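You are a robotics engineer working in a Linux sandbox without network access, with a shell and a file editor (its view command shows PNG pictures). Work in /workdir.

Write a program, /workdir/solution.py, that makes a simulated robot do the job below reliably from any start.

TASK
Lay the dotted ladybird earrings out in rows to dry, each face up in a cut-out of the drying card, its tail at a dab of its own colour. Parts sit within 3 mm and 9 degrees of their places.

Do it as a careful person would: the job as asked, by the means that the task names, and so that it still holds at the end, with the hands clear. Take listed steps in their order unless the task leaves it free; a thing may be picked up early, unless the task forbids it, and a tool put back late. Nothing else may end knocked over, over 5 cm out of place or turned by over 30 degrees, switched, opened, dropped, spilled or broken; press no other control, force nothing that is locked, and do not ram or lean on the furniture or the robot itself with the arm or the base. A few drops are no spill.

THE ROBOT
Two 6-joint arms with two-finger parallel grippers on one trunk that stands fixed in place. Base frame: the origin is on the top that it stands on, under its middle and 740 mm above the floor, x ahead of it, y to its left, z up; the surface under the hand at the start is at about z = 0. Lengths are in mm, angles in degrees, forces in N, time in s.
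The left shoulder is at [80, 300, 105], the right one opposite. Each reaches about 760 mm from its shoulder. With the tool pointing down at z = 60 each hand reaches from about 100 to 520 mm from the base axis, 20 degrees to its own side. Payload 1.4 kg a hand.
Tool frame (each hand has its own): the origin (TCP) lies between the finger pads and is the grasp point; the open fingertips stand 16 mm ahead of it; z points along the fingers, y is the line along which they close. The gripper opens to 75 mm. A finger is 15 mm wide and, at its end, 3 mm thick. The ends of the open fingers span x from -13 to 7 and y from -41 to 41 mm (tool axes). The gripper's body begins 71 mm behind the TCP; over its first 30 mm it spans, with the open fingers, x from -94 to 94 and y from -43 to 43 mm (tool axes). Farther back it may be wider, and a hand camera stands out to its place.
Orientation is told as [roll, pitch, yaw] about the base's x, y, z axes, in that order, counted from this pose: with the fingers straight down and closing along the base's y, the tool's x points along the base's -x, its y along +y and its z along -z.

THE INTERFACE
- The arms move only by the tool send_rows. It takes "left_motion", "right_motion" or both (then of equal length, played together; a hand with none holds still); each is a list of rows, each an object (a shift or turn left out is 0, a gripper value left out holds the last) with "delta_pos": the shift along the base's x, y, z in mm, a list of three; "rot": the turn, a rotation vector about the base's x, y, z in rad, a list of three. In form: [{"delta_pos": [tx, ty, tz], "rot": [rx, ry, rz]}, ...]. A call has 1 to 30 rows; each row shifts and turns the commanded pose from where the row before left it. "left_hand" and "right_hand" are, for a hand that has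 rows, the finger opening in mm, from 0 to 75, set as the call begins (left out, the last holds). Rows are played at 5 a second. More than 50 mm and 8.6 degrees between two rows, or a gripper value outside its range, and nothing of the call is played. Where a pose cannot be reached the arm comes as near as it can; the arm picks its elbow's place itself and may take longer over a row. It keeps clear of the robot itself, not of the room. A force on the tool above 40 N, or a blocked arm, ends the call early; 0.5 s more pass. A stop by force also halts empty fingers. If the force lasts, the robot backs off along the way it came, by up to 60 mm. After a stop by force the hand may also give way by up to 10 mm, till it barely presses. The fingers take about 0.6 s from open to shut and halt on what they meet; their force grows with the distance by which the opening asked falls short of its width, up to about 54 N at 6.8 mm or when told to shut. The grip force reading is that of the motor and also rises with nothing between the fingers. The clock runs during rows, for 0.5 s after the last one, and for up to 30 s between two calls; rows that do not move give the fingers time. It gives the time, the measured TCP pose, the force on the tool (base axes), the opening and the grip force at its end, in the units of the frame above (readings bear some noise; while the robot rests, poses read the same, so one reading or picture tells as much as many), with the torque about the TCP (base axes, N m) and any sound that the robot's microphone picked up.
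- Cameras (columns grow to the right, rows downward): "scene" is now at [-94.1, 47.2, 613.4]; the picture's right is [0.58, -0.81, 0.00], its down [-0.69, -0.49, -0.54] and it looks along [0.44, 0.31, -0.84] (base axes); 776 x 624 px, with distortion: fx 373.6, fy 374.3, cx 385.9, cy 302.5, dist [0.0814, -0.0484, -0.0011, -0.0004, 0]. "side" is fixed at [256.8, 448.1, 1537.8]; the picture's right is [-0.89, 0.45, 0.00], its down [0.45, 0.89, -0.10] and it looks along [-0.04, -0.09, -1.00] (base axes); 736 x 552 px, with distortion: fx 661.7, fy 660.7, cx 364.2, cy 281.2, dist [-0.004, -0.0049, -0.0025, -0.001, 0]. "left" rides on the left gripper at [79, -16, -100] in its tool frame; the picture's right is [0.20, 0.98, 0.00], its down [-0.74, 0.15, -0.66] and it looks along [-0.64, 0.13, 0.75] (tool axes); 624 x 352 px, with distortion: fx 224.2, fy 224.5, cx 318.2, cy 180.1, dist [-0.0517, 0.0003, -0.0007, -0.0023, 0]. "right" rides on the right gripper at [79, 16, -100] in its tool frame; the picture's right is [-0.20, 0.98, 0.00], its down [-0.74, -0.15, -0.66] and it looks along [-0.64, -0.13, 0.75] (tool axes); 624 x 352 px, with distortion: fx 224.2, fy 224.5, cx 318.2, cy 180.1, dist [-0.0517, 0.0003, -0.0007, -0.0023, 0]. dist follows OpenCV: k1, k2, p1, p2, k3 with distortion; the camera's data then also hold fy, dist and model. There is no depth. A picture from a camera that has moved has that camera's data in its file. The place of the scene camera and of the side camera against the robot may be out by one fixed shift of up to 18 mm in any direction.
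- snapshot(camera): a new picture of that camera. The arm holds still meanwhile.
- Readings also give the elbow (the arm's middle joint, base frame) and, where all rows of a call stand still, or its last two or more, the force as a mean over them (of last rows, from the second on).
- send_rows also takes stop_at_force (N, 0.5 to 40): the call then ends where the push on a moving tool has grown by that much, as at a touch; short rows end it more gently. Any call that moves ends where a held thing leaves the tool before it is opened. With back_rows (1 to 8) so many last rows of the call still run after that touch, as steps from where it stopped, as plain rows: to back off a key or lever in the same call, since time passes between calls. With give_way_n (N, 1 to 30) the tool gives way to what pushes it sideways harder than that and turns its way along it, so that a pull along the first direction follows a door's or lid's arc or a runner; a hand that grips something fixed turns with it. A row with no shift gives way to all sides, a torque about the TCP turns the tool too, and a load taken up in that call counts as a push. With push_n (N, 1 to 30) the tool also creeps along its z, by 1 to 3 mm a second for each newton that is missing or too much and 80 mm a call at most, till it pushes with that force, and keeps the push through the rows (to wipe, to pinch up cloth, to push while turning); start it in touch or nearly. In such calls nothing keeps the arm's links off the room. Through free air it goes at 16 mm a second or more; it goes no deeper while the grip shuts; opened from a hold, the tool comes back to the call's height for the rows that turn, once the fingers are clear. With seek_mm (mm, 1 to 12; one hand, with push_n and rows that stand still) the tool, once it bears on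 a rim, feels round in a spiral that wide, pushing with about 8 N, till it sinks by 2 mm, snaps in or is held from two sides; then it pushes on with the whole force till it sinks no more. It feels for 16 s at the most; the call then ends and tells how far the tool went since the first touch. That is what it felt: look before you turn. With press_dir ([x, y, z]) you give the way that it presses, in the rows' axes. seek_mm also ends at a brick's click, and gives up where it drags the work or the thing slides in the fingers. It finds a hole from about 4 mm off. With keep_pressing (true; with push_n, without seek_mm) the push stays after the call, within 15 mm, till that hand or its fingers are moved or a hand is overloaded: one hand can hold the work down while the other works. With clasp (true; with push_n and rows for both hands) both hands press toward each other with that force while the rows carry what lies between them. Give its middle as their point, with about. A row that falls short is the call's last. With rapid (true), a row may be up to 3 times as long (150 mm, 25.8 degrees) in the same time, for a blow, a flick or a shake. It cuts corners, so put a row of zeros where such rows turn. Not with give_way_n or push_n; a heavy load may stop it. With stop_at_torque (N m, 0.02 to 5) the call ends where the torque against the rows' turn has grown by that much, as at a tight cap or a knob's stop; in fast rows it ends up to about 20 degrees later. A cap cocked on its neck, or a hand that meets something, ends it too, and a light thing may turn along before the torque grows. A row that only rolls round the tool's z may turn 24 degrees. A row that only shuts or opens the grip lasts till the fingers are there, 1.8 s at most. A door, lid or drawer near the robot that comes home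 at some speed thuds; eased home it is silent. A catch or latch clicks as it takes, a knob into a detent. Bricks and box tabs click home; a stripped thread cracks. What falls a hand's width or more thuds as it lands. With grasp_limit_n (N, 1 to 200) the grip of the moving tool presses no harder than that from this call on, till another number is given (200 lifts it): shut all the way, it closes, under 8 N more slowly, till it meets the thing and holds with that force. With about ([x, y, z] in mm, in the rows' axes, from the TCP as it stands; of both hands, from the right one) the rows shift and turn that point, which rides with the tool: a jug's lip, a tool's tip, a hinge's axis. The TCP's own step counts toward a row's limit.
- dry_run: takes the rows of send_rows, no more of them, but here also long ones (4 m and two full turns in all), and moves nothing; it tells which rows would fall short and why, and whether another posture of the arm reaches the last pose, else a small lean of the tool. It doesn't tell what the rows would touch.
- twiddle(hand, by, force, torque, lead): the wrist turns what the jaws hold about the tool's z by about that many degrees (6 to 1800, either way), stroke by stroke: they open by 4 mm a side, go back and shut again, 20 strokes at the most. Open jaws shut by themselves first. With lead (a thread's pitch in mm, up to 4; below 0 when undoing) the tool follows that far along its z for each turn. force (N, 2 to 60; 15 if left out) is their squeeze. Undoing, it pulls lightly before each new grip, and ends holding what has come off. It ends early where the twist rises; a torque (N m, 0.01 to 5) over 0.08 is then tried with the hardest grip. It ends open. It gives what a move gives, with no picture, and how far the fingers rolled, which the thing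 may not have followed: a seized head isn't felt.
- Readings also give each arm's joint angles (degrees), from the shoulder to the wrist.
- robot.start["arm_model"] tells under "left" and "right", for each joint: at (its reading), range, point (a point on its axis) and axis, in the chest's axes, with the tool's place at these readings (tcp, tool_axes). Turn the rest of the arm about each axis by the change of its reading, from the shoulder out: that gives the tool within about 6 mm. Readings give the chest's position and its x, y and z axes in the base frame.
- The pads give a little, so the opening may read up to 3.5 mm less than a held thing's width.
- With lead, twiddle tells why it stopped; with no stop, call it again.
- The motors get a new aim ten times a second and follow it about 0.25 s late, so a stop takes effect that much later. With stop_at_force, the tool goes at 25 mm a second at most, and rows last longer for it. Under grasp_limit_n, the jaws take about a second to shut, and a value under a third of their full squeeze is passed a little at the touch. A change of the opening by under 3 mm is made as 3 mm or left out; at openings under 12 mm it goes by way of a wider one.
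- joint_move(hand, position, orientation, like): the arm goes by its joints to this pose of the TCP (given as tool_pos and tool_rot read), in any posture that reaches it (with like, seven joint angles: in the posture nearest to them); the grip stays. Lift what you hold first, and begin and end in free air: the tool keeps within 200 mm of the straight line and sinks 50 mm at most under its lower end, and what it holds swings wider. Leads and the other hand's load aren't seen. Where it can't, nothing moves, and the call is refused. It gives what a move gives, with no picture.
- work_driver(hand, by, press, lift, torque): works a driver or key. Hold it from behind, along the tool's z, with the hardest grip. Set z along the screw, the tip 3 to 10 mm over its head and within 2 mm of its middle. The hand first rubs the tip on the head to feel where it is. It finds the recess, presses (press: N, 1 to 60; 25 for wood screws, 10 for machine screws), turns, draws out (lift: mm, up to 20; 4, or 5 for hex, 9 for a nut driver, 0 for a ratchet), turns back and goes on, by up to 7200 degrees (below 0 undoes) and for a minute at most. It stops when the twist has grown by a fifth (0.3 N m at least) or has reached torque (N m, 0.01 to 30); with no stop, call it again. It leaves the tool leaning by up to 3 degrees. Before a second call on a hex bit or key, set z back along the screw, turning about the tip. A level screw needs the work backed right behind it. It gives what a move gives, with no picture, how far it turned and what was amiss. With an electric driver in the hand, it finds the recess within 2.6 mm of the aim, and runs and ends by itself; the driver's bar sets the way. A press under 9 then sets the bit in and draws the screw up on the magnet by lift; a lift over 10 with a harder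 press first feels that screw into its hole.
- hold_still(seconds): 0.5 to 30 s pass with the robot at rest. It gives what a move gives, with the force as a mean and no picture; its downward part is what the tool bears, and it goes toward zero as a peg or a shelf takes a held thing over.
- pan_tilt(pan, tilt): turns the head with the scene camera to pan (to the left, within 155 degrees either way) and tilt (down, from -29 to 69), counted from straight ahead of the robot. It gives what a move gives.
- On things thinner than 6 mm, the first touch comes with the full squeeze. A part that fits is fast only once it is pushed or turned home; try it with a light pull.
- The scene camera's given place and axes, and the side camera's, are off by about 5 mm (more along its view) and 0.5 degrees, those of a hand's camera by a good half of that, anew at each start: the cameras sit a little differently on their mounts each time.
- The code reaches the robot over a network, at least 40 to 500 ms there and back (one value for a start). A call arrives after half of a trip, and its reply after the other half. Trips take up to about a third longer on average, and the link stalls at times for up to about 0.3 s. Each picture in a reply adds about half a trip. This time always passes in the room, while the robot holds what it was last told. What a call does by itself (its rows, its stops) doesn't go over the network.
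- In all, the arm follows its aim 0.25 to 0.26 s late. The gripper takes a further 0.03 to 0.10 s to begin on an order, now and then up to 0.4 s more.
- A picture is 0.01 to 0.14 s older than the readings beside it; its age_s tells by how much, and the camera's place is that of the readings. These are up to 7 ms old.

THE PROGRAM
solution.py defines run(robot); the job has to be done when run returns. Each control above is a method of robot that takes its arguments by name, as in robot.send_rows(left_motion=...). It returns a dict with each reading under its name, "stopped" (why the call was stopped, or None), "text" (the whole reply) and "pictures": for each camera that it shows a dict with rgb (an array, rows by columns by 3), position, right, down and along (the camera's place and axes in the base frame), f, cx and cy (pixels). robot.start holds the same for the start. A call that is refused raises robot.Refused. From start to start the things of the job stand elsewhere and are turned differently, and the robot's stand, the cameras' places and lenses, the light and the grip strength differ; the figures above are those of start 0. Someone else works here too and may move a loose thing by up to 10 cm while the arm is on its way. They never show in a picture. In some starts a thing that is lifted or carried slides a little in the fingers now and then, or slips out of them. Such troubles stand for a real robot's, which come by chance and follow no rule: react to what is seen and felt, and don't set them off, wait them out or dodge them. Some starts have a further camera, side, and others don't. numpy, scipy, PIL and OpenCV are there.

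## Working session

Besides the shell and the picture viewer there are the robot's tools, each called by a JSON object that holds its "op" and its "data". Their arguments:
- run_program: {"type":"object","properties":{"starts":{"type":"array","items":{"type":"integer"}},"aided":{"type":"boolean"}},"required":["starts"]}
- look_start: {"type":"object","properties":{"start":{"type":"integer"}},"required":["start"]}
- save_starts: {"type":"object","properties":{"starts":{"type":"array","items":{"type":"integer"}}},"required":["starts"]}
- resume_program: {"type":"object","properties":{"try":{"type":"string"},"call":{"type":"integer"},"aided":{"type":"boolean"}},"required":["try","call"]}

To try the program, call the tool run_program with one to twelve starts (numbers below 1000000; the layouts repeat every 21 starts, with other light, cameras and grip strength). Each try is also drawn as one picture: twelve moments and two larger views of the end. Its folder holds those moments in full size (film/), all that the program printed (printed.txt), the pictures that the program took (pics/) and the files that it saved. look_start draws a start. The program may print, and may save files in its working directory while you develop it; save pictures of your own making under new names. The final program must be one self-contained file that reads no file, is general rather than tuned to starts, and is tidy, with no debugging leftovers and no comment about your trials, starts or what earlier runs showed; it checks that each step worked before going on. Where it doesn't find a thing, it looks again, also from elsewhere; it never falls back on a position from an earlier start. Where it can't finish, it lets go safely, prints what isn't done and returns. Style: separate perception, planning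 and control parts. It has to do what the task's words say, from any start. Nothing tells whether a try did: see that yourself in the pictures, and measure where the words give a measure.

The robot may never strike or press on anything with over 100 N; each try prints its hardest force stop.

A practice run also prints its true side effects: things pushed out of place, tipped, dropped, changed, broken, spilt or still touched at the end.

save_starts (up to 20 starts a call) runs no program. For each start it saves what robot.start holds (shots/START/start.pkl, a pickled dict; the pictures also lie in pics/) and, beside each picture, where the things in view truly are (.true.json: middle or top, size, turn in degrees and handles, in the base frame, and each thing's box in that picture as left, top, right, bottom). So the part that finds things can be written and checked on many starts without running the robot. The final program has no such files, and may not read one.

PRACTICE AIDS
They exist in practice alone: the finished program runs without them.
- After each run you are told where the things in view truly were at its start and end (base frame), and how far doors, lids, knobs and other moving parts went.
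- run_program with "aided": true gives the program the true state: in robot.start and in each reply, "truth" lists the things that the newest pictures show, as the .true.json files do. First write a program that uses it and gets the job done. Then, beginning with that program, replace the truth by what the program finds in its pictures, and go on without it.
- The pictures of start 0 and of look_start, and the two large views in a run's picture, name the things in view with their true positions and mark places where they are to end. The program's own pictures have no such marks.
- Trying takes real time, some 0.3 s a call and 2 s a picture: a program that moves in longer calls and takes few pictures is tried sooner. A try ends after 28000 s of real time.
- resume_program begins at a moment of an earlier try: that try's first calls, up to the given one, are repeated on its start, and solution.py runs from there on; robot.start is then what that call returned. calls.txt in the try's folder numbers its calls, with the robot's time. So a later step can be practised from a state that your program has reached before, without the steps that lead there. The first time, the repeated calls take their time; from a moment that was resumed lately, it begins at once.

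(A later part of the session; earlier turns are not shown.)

```bash
cd /workdir; ls -la src dev; wc -l src/*; cat src/00_head.py src/10_geometry.py
```

```text
dev:
total 279296
drwxr-xr-x 3 agent agent      4096 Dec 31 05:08 .
drwxr-xr-x 9 agent agent      4096 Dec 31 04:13 ..
-rw-r--r-- 1 agent agent   1282509 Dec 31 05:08 a.png
-rwxr-xr-x 1 agent agent       166 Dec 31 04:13 build.sh
-rw-r--r-- 1 agent agent     61927 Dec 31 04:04 cal_005_start15.pkl
-rw-r--r-- 1 agent agent     79682 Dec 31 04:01 cal_006_start15.pkl
-rw-r--r-- 1 agent agent    384104 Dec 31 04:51 dry.pkl
-rw-r--r-- 1 agent agent       512 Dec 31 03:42 e1.py
-rw-r--r-- 1 agent agent      1393 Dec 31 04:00 e10.py
-rw-r--r-- 1 agent agent      2676 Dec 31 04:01 e11.py
-rw-r--r-- 1 agent agent      3787 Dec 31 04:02 e12.py
-rw-r--r-- 1 agent agent      1399 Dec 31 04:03 e13.py
-rw-r--r-- 1 agent agent       896 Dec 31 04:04 e14.py
-rw-r--r-- 1 agent agent      1102 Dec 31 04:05 e15.py
-rw-r--r-- 1 agent agent      3721 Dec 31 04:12 e16.py
-rw-r--r-- 1 agent agent      1692 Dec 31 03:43 e2.pkl
-rw-r--r-- 1 agent agent      3774 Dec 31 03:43 e2.py
-rw-r--r-- 1 agent agent       582 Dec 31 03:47 e3.py
-rw-r--r-- 1 agent agent       495 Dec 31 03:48 e4.py
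-rw-r--r-- 1 agent agent       856 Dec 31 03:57 e5.py
-rw-r--r-- 1 agent agent       788 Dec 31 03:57 e6.py
-rw-r--r-- 1 agent agent       433 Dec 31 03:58 e7.py
-rw-r--r-- 1 agent agent       665 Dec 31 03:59 e8.py
-rw-r--r-- 1 agent agent      1135 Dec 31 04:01 e9.py
-rw-r--r-- 1 agent agent      3131 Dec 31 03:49 exp_head.py
-rw-r--r-- 1 agent agent       605 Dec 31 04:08 f1.py
-rw-r--r-- 1 agent agent      3971 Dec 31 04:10 f2.py
-rw-r--r-- 1 agent agent  91661339 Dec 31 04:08 fing.pkl
-rw-r--r-- 1 agent agent      3021 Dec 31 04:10 fingfit.pkl
-rw-r--r-- 1 agent agent      3448 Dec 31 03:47 lib0.py
-rw-r--r-- 1 agent agent      1636 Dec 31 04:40 load.py
-rw-r--r-- 1 agent agent   2416540 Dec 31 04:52 m0.png
-rw-r--r-- 1 agent agent   1836286 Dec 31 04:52 m1.png
-rw-r--r-- 1 agent agent   2789779 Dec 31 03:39 m2.png
-rw-r--r-- 1 agent agent   1473710 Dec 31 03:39 m3.png
-rw-r--r-- 1 agent agent       449 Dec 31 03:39 mont.py
drwxr-xr-x 3 agent agent      4096 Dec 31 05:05 old
-rw-r--r-- 1 agent agent       222 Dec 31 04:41 poses.pkl
-rw-r--r-- 1 agent agent      2704 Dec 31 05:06 r1.py
-rw-r--r-- 1 agent agent  79095504 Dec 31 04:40 round.pkl
-rw-r--r-- 1 agent agent      1086 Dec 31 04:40 s1.py
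-rw-r--r-- 1 agent agent      2933 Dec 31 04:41 s2.py
-rw-r--r-- 1 agent agent      3183 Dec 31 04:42 s3.py
-rw-r--r-- 1 agent agent 104604253 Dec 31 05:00 shape.pkl
-rw-r--r-- 1 agent agent       750 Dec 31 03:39 summ.py
-rw-r--r-- 1 agent agent      1570 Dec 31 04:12 t1.py
-rw-r--r-- 1 agent agent       899 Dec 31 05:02 t10.py
-rw-r--r-- 1 agent agent       354 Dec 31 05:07 t11.py
-rw-r--r-- 1 agent agent       545 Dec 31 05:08 t12.py
-rw-r--r-- 1 agent agent       334 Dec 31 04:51 t2.py
-rw-r--r-- 1 agent agent       814 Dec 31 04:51 t3.py
-rw-r--r-- 1 agent agent       327 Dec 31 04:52 t4.py
-rw-r--r-- 1 agent agent       454 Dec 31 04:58 t5.py
-rw-r--r-- 1 agent agent      1719 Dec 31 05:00 t6.py
-rw-r--r-- 1 agent agent      2827 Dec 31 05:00 t7.py
-rw-r--r-- 1 agent agent       392 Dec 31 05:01 t8.py
-rw-r--r-- 1 agent agent       388 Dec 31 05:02 t9.py
-rw-r--r-- 1 agent agent     14651 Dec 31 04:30 true_008.pkl
-rw-r--r-- 1 agent agent     18107 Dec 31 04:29 true_009.pkl
-rw-r--r-- 1 agent agent       622 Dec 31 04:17 v1.py
-rw-r--r-- 1 agent agent       880 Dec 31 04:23 v2.py
-rw-r--r-- 1 agent agent      1840 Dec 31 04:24 v3.py
-rw-r--r-- 1 agent agent       604 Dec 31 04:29 v4.py
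-rw-r--r-- 1 agent agent      1193 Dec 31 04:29 v5.py
-rw-r--r-- 1 agent agent      1721 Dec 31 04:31 v6.py
-rw-r--r-- 1 agent agent      1430 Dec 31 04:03 views.pkl
-rw-r--r-- 1 agent agent      2913 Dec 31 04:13 x1.py
-rw-r--r-- 1 agent agent       824 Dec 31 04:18 x2.py
-rw-r--r-- 1 agent agent      1101 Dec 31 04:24 x3.py
-rw-r--r-- 1 agent agent      4135 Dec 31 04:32 x4.py
-rw-r--r-- 1 agent agent      3557 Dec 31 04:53 x5.py
-rw-r--r-- 1 agent agent       878 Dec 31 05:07 x6.py
-rw-r--r-- 1 agent agent      2660 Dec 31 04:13 x_common.py

src:
total 96
drwxr-xr-x 2 agent agent  4096 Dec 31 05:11 .
drwxr-xr-x 9 agent agent  4096 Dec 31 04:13 ..
-rw-r--r-- 1 agent agent   484 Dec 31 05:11 00_head.py
-rw-r--r-- 1 agent agent 12073 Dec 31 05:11 10_geometry.py
-rw-r--r-- 1 agent agent  2760 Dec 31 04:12 15_hand.py
-rw-r--r-- 1 agent agent  8818 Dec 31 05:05 20_card.py
-rw-r--r-- 1 agent agent  8345 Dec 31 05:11 30_earring.py
-rw-r--r-- 1 agent agent  7162 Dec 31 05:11 35_room.py
-rw-r--r-- 1 agent agent  4073 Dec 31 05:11 40_model.py
-rw-r--r-- 1 agent agent  7016 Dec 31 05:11 45_scene.py
-rw-r--r-- 1 agent agent 16148 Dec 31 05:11 50_plan.py
-rw-r--r-- 1 agent agent  8037 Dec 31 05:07 60_control.py
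   16 src/00_head.py
  271 src/10_geometry.py
   60 src/15_hand.py
  174 src/20_card.py
  169 src/30_earring.py
  133 src/35_room.py
   85 src/40_model.py
  150 src/45_scene.py
  281 src/50_plan.py
  168 src/60_control.py
 1507 total
"""Lay the ladybird earrings into the cut-outs of the drying card.

Parts: geometry, perception, planning, control and the job that ties them together.
Lengths are in mm and angles in radians unless a name says otherwise.
"""
from copy import copy
from dataclasses import dataclass

import cv2
import numpy as np
from scipy import ndimage
from scipy.optimize import least_squares
from scipy.spatial.distance import cdist
from scipy.spatial.transform import Rotation

rad = np.radians


# ======================================================================================
# Geometry: poses, cameras and the arm's kinematics
# ======================================================================================

def axis_turn(axis, angle):
    """Rotation matrices about coordinate axis 0, 1 or 2; angle may be an array."""
    angle = np.asarray(angle, float)
    i, j = (axis + 1) % 3, (axis + 2) % 3
    m = np.zeros(angle.shape + (3, 3))
    m[..., axis, axis] = 1.0
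    m[..., i, i] = m[..., j, j] = np.cos(angle)
    m[..., j, i] = np.sin(angle)
    m[..., i, j] = -np.sin(angle)
    return m


def pose(turn=np.eye(3), place=(0.0, 0.0, 0.0)):
    """4x4 poses from rotation matrices and positions (both may be batches)."""
    turn, place = np.asarray(turn, float), np.asarray(place, float)
    m = np.zeros(np.broadcast_shapes(turn.shape[:-2], place.shape[:-1]) + (4, 4))
    m[..., :3, :3], m[..., :3, 3], m[..., 3, 3] = turn, place, 1.0
    return m


def flat_pose(x, y, yaw, z=0.0):
    x, y, yaw, z = np.broadcast_arrays(x, y, yaw, z)
    return pose(axis_turn(2, yaw), np.stack([x, y, z], -1))


def step_pose(step):
    """The pose of a six-vector: shift, then rotation vector."""
    step = np.asarray(step, float)
    return pose(Rotation.from_rotvec(step[..., 3:]).as_matrix(), step[..., :3])


def pose_step(m):
    return np.concatenate([m[..., :3, 3], Rotation.from_matrix(m[..., :3, :3]).as_rotvec()], -1)


def inverse(m):
    turn = np.swapaxes(m[..., :3, :3], -1, -2)
    return pose(turn, -(turn @ m[..., :3, 3:])[..., 0])


def apply(m, points):
    return points @ np.swapaxes(m[..., :3, :3], -1, -2) + m[..., None, :3, 3]


def raised(m, height):
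    return pose(place=(0.0, 0.0, height)) @ m


def yaw_of(m):
    return np.arctan2(m[..., 1, 0], m[..., 0, 0])


def tilt_of(m):
    return np.arccos(np.clip(m[..., 2, 2], -1.0, 1.0))


def wrapped(angle):
    return (angle + np.pi) % (2 * np.pi) - np.pi


def apart(a, b):
    """Level distance between two poses."""
    return np.linalg.norm(a[..., :2, 3] - b[..., :2, 3], axis=-1)


def levelled(m, z):
    return flat_pose(m[0, 3], m[1, 3], yaw_of(m), z)


def to_segment(points, a, b):
    way = b - a
    part = np.clip(((points - a) * way).sum(-1) / (way * way).sum(-1), 0, 1)
    return np.linalg.norm(points - a - part[..., None] * way, axis=-1)


def to_box(points, half):
    """Distance from a box round the origin; negative inside it."""
    out = np.abs(points) - half
    return np.linalg.norm(np.maximum(out, 0), axis=-1) + np.minimum(out.max(-1), 0)


def disk(radius):
    size = 2 * max(1, int(round(radius))) + 1
    return cv2.getStructuringElement(cv2.MORPH_ELLIPSE, (size, size))


class Picture:
    """An image with its lens, the camera pose as read, and the best estimate of that pose.

    neutral is the bare table's colour in it; hidden tells which points of the camera's frame
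    lie behind the robot.
    """

    def __init__(self, data):
        self.rgb = np.asarray(data["rgb"], np.float32)
        self.focal = np.array([data["f"], data.get("fy", data["f"])], float)
        self.centre = np.array([data["cx"], data["cy"]], float)
        self.dist = np.array(data.get("dist", np.zeros(5)), float)
        axes = np.array([data["right"], data["down"], data["along"]], float).T
        self.read_pose = pose(Rotation.from_matrix(axes).as_matrix(), data["position"])
        self.pose = self.read_pose
        self.neutral = np.median(self.rgb.reshape(-1, 3), 0)
        self.hidden = lambda points: np.zeros(points.shape[:-1], bool)

    def pixels(self, points):
        """Pixels of points given in the camera's frame; far outside if they are not in front."""
        depth = np.maximum(points[..., 2], 1e-3)
        x, y = points[..., 0] / depth, points[..., 1] / depth
        k1, k2, p1, p2, k3 = self.dist
        r2 = x * x + y * y
        gain = 1 + r2 * (k1 + r2 * (k2 + r2 * k3))
        uv = np.stack([x * gain + 2 * p1 * x * y + p2 * (r2 + 2 * x * x),
                       y * gain + p1 * (r2 + 2 * y * y) + 2 * p2 * x * y], -1)
        widest = 1.35 * np.linalg.norm(self.centre / self.focal)
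        return np.where((r2 < widest ** 2)[..., None], uv * self.focal + self.centre, -1e4)

    def project(self, points):
        return self.pixels(apply(inverse(self.pose), points))

    def inside(self, uv, margin=2):
        size = np.array(self.rgb.shape[1::-1])
        return np.all((uv >= margin) & (uv <= size - 1 - margin), -1)

    def shows(self, points, margin=2):
        """Which points, given in the camera's frame, are in view."""
        clear = self.inside(self.pixels(points), margin)
        clear[clear] = ~self.hidden(points[clear])
        return clear


def sample(image, uv):
    """Bilinear samples of an image at pixels of any array shape."""
    flat = np.asarray(uv, np.float32).reshape(-1, 2)
    layers = image[None] if image.ndim == 2 else np.moveaxis(image, -1, 0)
    values = [ndimage.map_coordinates(layer, flat.T[::-1], order=1, mode="nearest")
              for layer in layers]
    return np.stack(values, -1).reshape(uv.shape[:-1] + image.shape[2:])


class TopView:
    """Pictures laid on a level plane, white-balanced; each cell comes from the one that faces it best."""

    def __init__(self, pictures, middle, half, scale, z):
        self.scale, self.corner = scale, np.asarray(middle) - half
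        rows, columns = np.indices((2 * np.asarray(half)[::-1] / scale).astype(int) + 1)
        self.points = np.dstack([self.corner[0] + scale * columns, self.corner[1] + scale * rows, z + 0 * rows])
        self.rgb = np.ones(rows.shape + (3,), np.float32)
        self.source, facing = np.full(rows.shape, -1), np.zeros(rows.shape)
        for index, picture in enumerate(pictures):
            points = apply(inverse(picture.pose), self.points)
            cosine = points[..., 2] / np.linalg.norm(points, axis=-1)
            better = cosine > facing
            better[better] = picture.shows(points[better])
            self.rgb[better] = sample(picture.rgb, picture.pixels(points[better])) / picture.neutral
            self.source[better], facing[better] = index, cosine[better]
        self.valid = self.source >= 0

    def blurred(self, image, width):
        """The mean over the valid cells within about width mm."""
        weight = self.valid.astype(np.float32).reshape(self.valid.shape + (1,) * (image.ndim - 2))
        total, weight = (cv2.GaussianBlur(np.float32(layers), (0, 0), width / self.scale).reshape(layers.shape)
                         for layers in (image * weight, weight))
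        return total / np.maximum(weight, 1e-3)

    def cells(self, points):
        """Row and column indices of the cells nearest to these points."""
        at = np.rint((np.asarray(points)[..., :2] - self.corner) / self.scale).astype(int)
        return tuple(np.clip(at[..., 1 - k], 0, size - 1) for k, size in enumerate(self.valid.shape))


TOOL_DOWN = np.diag([-1.0, 1.0, -1.0])
WRIST_TO_TCP = np.array([44.3, 0.0, 166.2])
TIP_DEPTH = 16.0


class Kinematics:
    """One arm. Its joints: azimuth, shoulder, elbow, wrist pitch, wrist lean, tool roll."""

    SHOULDER, UPPER, FORE, BEND, WRIST = 20.0, 264.0, 252.24, np.arctan2(60.0, 245.0), 74.0

    def __init__(self, start, hand):
        model = start["arm_model"][hand]
        self.base = np.array(model["point"][0][:2] + [round(start["chest position"][2])], float)
        limits = rad(np.array(model["range"], float)[[0, 1, 3, 4, 5, 6]])
        limits[0] = np.sort(limits[0] * np.sign(model["axis"][0][2]))
        limits[4] -= np.pi / 2
        self.low, self.high = limits.T

    def frames(self, q):
        """Poses of upper arm, forearm, wrist link and tool for joint angles q (may be a batch)."""
        q = np.asarray(q, float)

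        def link(turn, length=0.0, offset=0.0):
            return pose(turn, (offset, 0.0, length))

        upper = (pose(axis_turn(2, q[..., 0]), self.base)
                 @ link(axis_turn(1, q[..., 1]), offset=self.SHOULDER))
        fore = upper @ link(axis_turn(1, q[..., 2] - self.BEND), self.UPPER)
        wrist = fore @ link(axis_turn(1, q[..., 3] + self.BEND), self.FORE)
        tool = (wrist @ link(axis_turn(0, q[..., 4]) @ axis_turn(2, q[..., 5]), self.WRIST)
                @ pose(place=WRIST_TO_TCP))
        return upper, fore, wrist, tool

    def tool(self, q):
        return self.frames(q)[3]

    def joints(self, tool):
        """Joint angles for tool poses, elbow up; NaN where a pose is out of reach."""
        wrist = tool[..., :3, 3] - tool[..., :3, :3] @ WRIST_TO_TCP - self.base
        azimuth = np.arctan2(wrist[..., 1], wrist[..., 0])
        m = axis_turn(2, -azimuth) @ tool[..., :3, :3]
        pitch = np.arctan2(m[..., 0, 2], m[..., 2, 2]) % (2 * np.pi)
        out = np.hypot(wrist[..., 0], wrist[..., 1]) - self.SHOULDER - self.WRIST * np.sin(pitch)
        up = wrist[..., 2] - self.WRIST * np.cos(pitch)
        cosine = (out ** 2 + up ** 2 - self.UPPER ** 2 - self.FORE ** 2) / (2 * self.UPPER * self.FORE)
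        bend = np.arccos(np.where(np.abs(cosine) <= 1, cosine, np.nan))
        shoulder = np.arctan2(out, up) - np.arctan2(self.FORE * np.sin(bend),
                                                    self.UPPER + self.FORE * np.cos(bend))
        elbow = bend + self.BEND
        return np.stack([azimuth, shoulder, elbow, pitch - shoulder - elbow,
                         -np.arcsin(np.clip(m[..., 1, 2], -1, 1)),
                         np.arctan2(m[..., 1, 0], m[..., 1, 1])], -1)

    def slack(self, q):
        """The least angle to a joint's end or to a stretched elbow; negative if out of reach."""
        room = np.minimum(q - self.low, self.high - q).min(-1)
        return np.nan_to_num(np.minimum(room, q[..., 2] - self.BEND - rad(12)), nan=-1.0)


# The robot's own bulk. Capsules are (one end, other end, radius), spheres (x, y, z, radius).

MAST = (np.array([-10.0, 0.0, 0.0]), np.array([-150.0, 0.0, 560.0]), 40.0)
MAST_FOOT = (np.array([-11.0, 0.0, 0.0]), np.array([32.0, 16.0, 44.0]), 30.0)
PLATE_HALF = np.array([45.0, 110.0, 52.0])
SHOULDER_RADIUS, UPPER_RADIUS = 47.0, 43.0
WRIST_SPHERES = np.array([(-65.0, 0, 74, 36), (0, 0, 0, 38), (0, 0, 40, 35)])
FINGERTIP_SPHERES = 8          # so many of the hand's spheres, the first, may rest on the table
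FORE_SPHERES = np.array([(-8.0, 0, 0, 55), (-50, 0, 15, 48), (-35, 0, 85, 40), (-22, 0, 145, 38), (-10, 0, 200, 36)])


def hand_spheres(opening, lens):
    """Spheres that fill the hand, in the tool frame; lens is the camera's place there."""
    inner = opening / 2
    wide = max(inner + 30, 45)
    fingers = [(x, side * (inner + out), z, radius)
               for xs, out, z, radius in (((-4, 4), 1.7, 13.5, 2.5), ((-12, 2), 2.5, 2, 4),
                                          ((-22, 2), 4, -12, 6), ((-28, 0), 12, -38, 12))
               for x in xs for side in (-1, 1)]
    slab = [(x, y, -68, 18) for x in (-76, -41, -6) for y in np.linspace(18 - wide, wide - 18, 4)]
    corners = [(-89, y, -55, 5) for y in (-36, 0, 36)]
    motor = [(-44, 0, z, 32) for z in (-105, -135, -170)]
    camera = [(lens[0] + 6, lens[1], lens[2] - 11, 21), (25, lens[1] / 2, -115, 12), (50, lens[1], -112, 12)]
    return np.array(fingers + corners + slab + motor + camera, float)


def arm_capsules(kinematics, q):
    """Capsules that enclose an arm at these joint angles."""
    upper, fore, wrist, tool = kinematics.frames(q)
    shoulder, elbow, lens = upper[:3, 3], fore[:3, 3], apply(tool, np.array([[85.0, 0, -110]]))[0]
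    knuckle = apply(fore, FORE_SPHERES[1:2, :3])[0]
    palm, motor = apply(tool, np.array([[-40.0, 0, -68], -WRIST_TO_TCP]))
    return [(kinematics.base * (1, 1, 0), shoulder, SHOULDER_RADIUS), (shoulder, (shoulder + elbow) / 2, 36.0),
            ((shoulder + 2 * elbow) / 3, elbow, 55.0), (elbow, knuckle, 55.0), (knuckle, wrist[:3, 3], 42.0),
            (wrist[:3, 3], motor, 42.0), (motor, apply(wrist, WRIST_SPHERES[:1, :3])[0], 42.0),
            (motor, palm, 65.0), (palm, tool[:3, 3], 42.0), (palm, lens, 35.0)]
```

```bash
cd /workdir; cat src/15_hand.py src/20_card.py
```

```text
# ======================================================================================
# Perception: the hand in its own camera
# ======================================================================================
# Cross-sections of a finger in the tool frame: z, far x, near x, thickness.

FINGER = np.array([(-48.0, -34.0, 6.2, 22.5), (-12.0, -27.8, 6.4, 7.3), (TIP_DEPTH, -6.4, 5.85, 2.6)])
FINGER_GAP = 0.35
TIP = np.array([0.0, 0.0, TIP_DEPTH])


def finger_section(z):
    return [np.interp(z, FINGER[:, 0], column) for column in FINGER.T[1:]]


def hand_cover(mount, opening, margin=1.0):
    """A test of which points, given in the camera's frame, the hand hides."""
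    eye, x = mount[:3, 3], np.linspace(7.0, -35.0, 15)

    def hidden(points):
        way = apply(mount, points) - eye
        part = (x - eye[0]) / np.minimum(way[..., :1], -1e-3)
        y, z = np.abs(eye[1] + part * way[..., 1:2]), eye[2] + part * way[..., 2:]
        far, _, thickness = finger_section(z)
        depth = y - opening / 2 - FINGER_GAP
        finger = (z < TIP_DEPTH + margin) & (x > far - margin) & (depth > -margin) & (depth < thickness + margin)
        body = (z < FINGER[0, 0] + 2) & (y < 65)
        return ((finger | body) & (part < 1)).any(-1)

    return hidden


def finger_outline(opening):
    """Points on the outline of the wide-open fingers, and the way out of the finger at each."""
    z = np.arange(-11.0, 15.1, 1.5)
    far, near, thickness = finger_section(z)
    points, ways = [], []
    for side in (-1, 1):
        inner = side * (opening / 2 + FINGER_GAP)
        points += [np.c_[far, np.full(len(z), inner), z], np.c_[near, inner + side * thickness, z],
                   np.tile((near[-1], inner + side * thickness[-1] / 2, TIP_DEPTH), (4, 1))]
        ways += [np.tile((0, -side, 0), (len(z), 1)), np.tile((0, side, 0), (len(z), 1)),
                 np.tile((0.7, 0, 0.7), (4, 1))]
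    return np.vstack(points), np.vstack(ways)


def find_fingertips(pictures, mount, opening):
    """The middle between the fingertips in the camera's frame, from pictures of unlike backgrounds."""
    image = cv2.GaussianBlur(np.percentile([p.rgb.mean(-1) for p in pictures], 75, 0), (0, 0), 0.6)
    points, ways = finger_outline(opening)
    seen = inverse(mount)
    shifts = np.stack(np.meshgrid(*[np.arange(-6.0, 6.1)] * 3), -1).reshape(-1, 3)
    best = np.zeros(3)
    for step, width in ((1.2, 1.2), (0.3, 0.6), (0.08, 0.6)):
        trials = best + step * shifts
        outer, inner = (sample(image, pictures[0].pixels(apply(seen, points + way) + trials[:, None]))
                        for way in (width * ways, -width * ways))
        best = trials[(outer - inner).sum(1).argmax()]
    return apply(seen, TIP[None])[0] + best


# ======================================================================================
# Perception: the card
# ======================================================================================
# Card frame: origin in the middle of its top face, x from the dabs toward the hooks, z up.

COLOURS = ("red", "yellow", "green", "white")
CARD_HALF = np.array([85.0, 155.0])
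CARD_TOP = 10.3
SLOT_DEPTH = 2.25
SLOT_TAILS = np.array([(x, 36.0 * (3.5 - i), 0.0) for x in (25.0, -53.0) for i in range(8)])
SLOT_WIDE, SLOT_NARROW = (24.0, 10.05), (46.0, 7.05)     # where each part ends, its half width
DABS = SLOT_TAILS + (-7.3, 0.0, 0.5)


def card_edges():
    """Points on the card's edges, their normals toward the top face, and their slot (or -1)."""
    rows = []
    (step, wide), (end, narrow) = SLOT_WIDE, SLOT_NARROW
    for slot, (x, y, _) in enumerate(SLOT_TAILS):
        for side in (-1, 1):
            for part in (0.12, 0.37, 0.63, 0.88):
                rows.append((x + step * part, y + side * wide, 0, side, slot))
                rows.append((x + step + (end - step) * part, y + side * narrow, 0, side, slot))
            for part in (0.25, 0.7):
                rows.append((x, y + side * part * wide, -1, 0, slot))
                rows.append((x + end, y + side * part * narrow, 1, 0, slot))
    for side in (-1, 1):
        rows += [(side * CARD_HALF[0], y, -side, 0, -1) for y in np.linspace(-149, 149, 50)]
        rows += [(x, side * CARD_HALF[1], 0, -side, -1) for x in np.linspace(-79, 79, 28)]
    rows = np.array(rows, float)
    zeros = np.zeros(len(rows))
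    return np.c_[rows[:, :2], zeros], np.c_[rows[:, 2:4], zeros], rows[:, 4].astype(int)


EDGE_POINTS, EDGE_NORMALS, EDGE_SLOTS = card_edges()


def warmth(rgb):
    """Red over blue, from -1 to 1: high on the card, whatever its shade."""
    return (rgb[..., 0] - rgb[..., 2]) / (rgb[..., 0] + rgb[..., 2] + 12.0)


@dataclass
class CardFit:
    seen: np.ndarray          # the card's pose in the camera's frame
    share: float              # share of the edge points in view that were found
    count: int


def find_edges(picture, image, seen, reach, keep):
    """The strongest rise within reach pixels across each of the kept edge points."""
    points, normals = EDGE_POINTS[keep], EDGE_NORMALS[keep]
    at = picture.pixels(apply(seen, points))
    along = picture.pixels(apply(seen, points + np.cross(normals, (0, 0, 0.5)))) - at
    across = np.c_[along[:, 1], -along[:, 0]] / (np.linalg.norm(along, axis=1)[:, None] + 1e-9)
    outward = ((picture.pixels(apply(seen, points + 0.5 * normals)) - at) * across).sum(1)
    across *= np.sign(outward)[:, None]
    steps = np.arange(-reach - 1, reach + 1.01, 0.25)
    profile = sample(image, at[:, None] + steps[None, :, None] * across[:, None])
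    rise = profile[:, 8:] - profile[:, :-8]
    best = rise.argmax(1)
    rows, peak = np.arange(len(best)), np.clip(best, 2, rise.shape[1] - 3)
    before, top, after = (rise[rows, peak + k] for k in (-2, 0, 2))
    shift = steps[peak + 4] + 0.25 * (before - after) / np.minimum(before - 2 * top + after, -1e-6)
    found = (best == peak) & (top > 3 + 0.12 * np.abs(profile).max(1)) & (np.abs(shift) < reach)
    return points[found], (at + shift[:, None] * across)[found], across[found]


def fit_card(picture, seen, reaches=(6, 4, 2.5, 2)):
    """Refine the card's pose in the camera's frame on its edges; None if too few are found."""
    image = cv2.GaussianBlur(picture.rgb[..., 0] - picture.rgb[..., 2], (0, 0), 0.6)
    prior = np.diag([1 / 8.0] * 3 + [1 / rad(3)] * 3)
    for reach in reaches:
        points = apply(seen, EDGE_POINTS)
        keep = picture.shows(points, reach + 2)
        if keep.sum() < 40:
            return None
        points, edge, across = find_edges(picture, image, seen, reach, keep)
        if len(points) < 30:
            return None
        weights = np.ones(len(points))
        for _ in range(5):
            trials = seen @ step_pose(np.vstack([np.zeros(6), np.diag([1e-2] * 3 + [1e-4] * 3)]))
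            errors = ((picture.pixels(apply(trials, points)) - edge) * across).sum(-1)
            jacobian = ((errors[1:] - errors[0]).T / ([1e-2] * 3 + [1e-4] * 3))
            weights = 1 / (1 + (errors[0] / (reach / 6)) ** 2)
            weight = (jacobian.T * weights) @ jacobian
            seen = seen @ step_pose(-np.linalg.solve(weight + prior ** 2, (jacobian.T * weights) @ errors[0]))
    count = int((np.abs(errors[0]) < 0.7).sum())
    return CardFit(seen, count / keep.sum(), count)


def card_template(scale, size):
    """What the card adds to card_clues, as weights; the middle of the image is its middle."""
    x, y = (np.indices((size, size))[::-1] - (size - 1) / 2) * scale

    def box(x0, x1, y0, half):
        return (x > x0) & (x < x1) & (np.abs(y - y0) < half)

    face = box(-CARD_HALF[0], CARD_HALF[0], 0, CARD_HALF[1])
    border = box(-CARD_HALF[0] - 12, CARD_HALF[0] + 12, 0, CARD_HALF[1] + 12) & ~face
    slots, dabs = np.zeros_like(face), np.zeros_like(face)
    for (tail, middle, _), dab in zip(SLOT_TAILS, DABS):
        for end, half in (SLOT_WIDE, SLOT_NARROW):
            slots |= box(tail, tail + end, middle, half)
        dabs |= np.hypot(x - dab[0], y - dab[1]) < 5
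    top = face & ~slots & ~dabs
    return np.dstack([0.4 * top - 1.0 * border, 0.4 * top - 1.0 * slots, 3.0 * dabs - 0.1 * top]).astype(np.float32)


def card_clues(top):
    """Per cell of a top view: how brown it is, how much lighter than its surroundings, how dab-like."""
    view, valid, scale = 128 * top.rgb, top.valid, top.scale
    brown = np.clip((warmth(view) - 0.12) / 0.15, 0, 1) * (view[..., 1] > view[..., 2])
    light = np.log(view[..., 0] + 8)
    lighter = np.clip((light - cv2.GaussianBlur(light, (0, 0), 14 / scale)) / 0.25, -1, 1)
    hue = view / (view.sum(-1, keepdims=True) + 24)
    card_hue = np.median(hue[brown > 0.9], 0) if (brown > 0.9).any() else hue.mean((0, 1))
    odd = np.clip(np.linalg.norm(hue - card_hue, axis=-1) / 0.15, 0, 1) * (view.max(-1) > 50)
    among_brown = np.clip(2 * cv2.GaussianBlur(brown, (0, 0), 12 / scale) - 0.5, 0, 1)
    return (np.dstack([brown, lighter * among_brown, odd * among_brown]) * valid[..., None]).astype(np.float32)


def search_card(pictures, middle, half, yaws):
    """The card's pose that best explains the pictures, within half of middle and among yaws."""
    scale, size = 2.5, 153
    clues = card_clues(TopView(pictures, middle, np.asarray(half) + scale * (size - 1) / 2, scale, CARD_TOP))
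    template, best = card_template(scale, size), (-np.inf, None)
    for yaw in yaws:
        turn = cv2.getRotationMatrix2D(((size - 1) / 2,) * 2, -np.degrees(yaw), 1.0)
        scores = cv2.matchTemplate(clues, cv2.warpAffine(template, turn, (size, size)), cv2.TM_CCORR)
        _, score, _, at = cv2.minMaxLoc(scores)
        if score > best[0]:
            best = (score, flat_pose(*(np.asarray(middle) - half + scale * np.array(at)), yaw, CARD_TOP))
    return best[1]


DAB_TINTS = np.array([(0.1, -1.0, -1.0), (0.32, 0.36, -0.6), (-0.75, 0.1, -0.77), (0.38, 0.62, 0.93)])


def read_dabs(picture, seen):
    """Each dab's index in COLOURS, judged against the card beside it; -1 where it can't be told."""
    ring = 2.2 * axis_turn(2, np.arange(6) * np.pi / 3)[:, :, 0]
    offsets = np.vstack([ring, [(0, 0, 0), (0, 12, 0), (0, -12, 0), (-9, 0, 0)]])
    points = apply(seen, (DABS[:, None] + offsets).reshape(-1, 3))
    clear = picture.shows(points)
    colours = sample(picture.rgb, picture.pixels(points)).reshape(len(DABS), -1, 3)
    tint = np.log((np.median(colours[:, :7], 1) + 4) / (np.median(colours[:, 7:], 1) + 4))
    misses = np.linalg.norm(tint[:, None] - DAB_TINTS, axis=-1)
    sure = clear.reshape(len(DABS), -1).all(1) & (misses.min(1) < 0.65 * np.linalg.norm(tint, axis=1))
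    return np.where(sure, misses.argmin(1), -1)


def dab_votes(picture, seen, dabs):
    """How many dabs show the colour known for them, less twice those that show another."""
    read = read_dabs(picture, seen)
    both = (read >= 0) & (dabs >= 0)
    return int((read == dabs)[both].sum() - 2 * (read != dabs)[both].sum())


def settle_card(picture, seen, dabs):
    """Fit the card from a rough pose that may be out by whole cut-outs."""
    reaches = (10, 8, 6, 4, 2.5, 2)
    first = fit_card(picture, seen, reaches)
    if first is None:
        return None
    shifts = [(78.0 * row, 36.0 * column, 0.0) for row in (-1, 0, 1) for column in range(-4, 5)]
    poses = [first.seen @ pose(place=shift) for shift in shifts]
    poses.sort(key=lambda m: -dab_votes(picture, m, dabs))
    fits = [fit for fit in (fit_card(picture, m, reaches[2:]) for m in poses[:4]) if fit]
    return max(fits, default=None,
               key=lambda fit: fit.share + 0.02 * dab_votes(picture, fit.seen, dabs))
```

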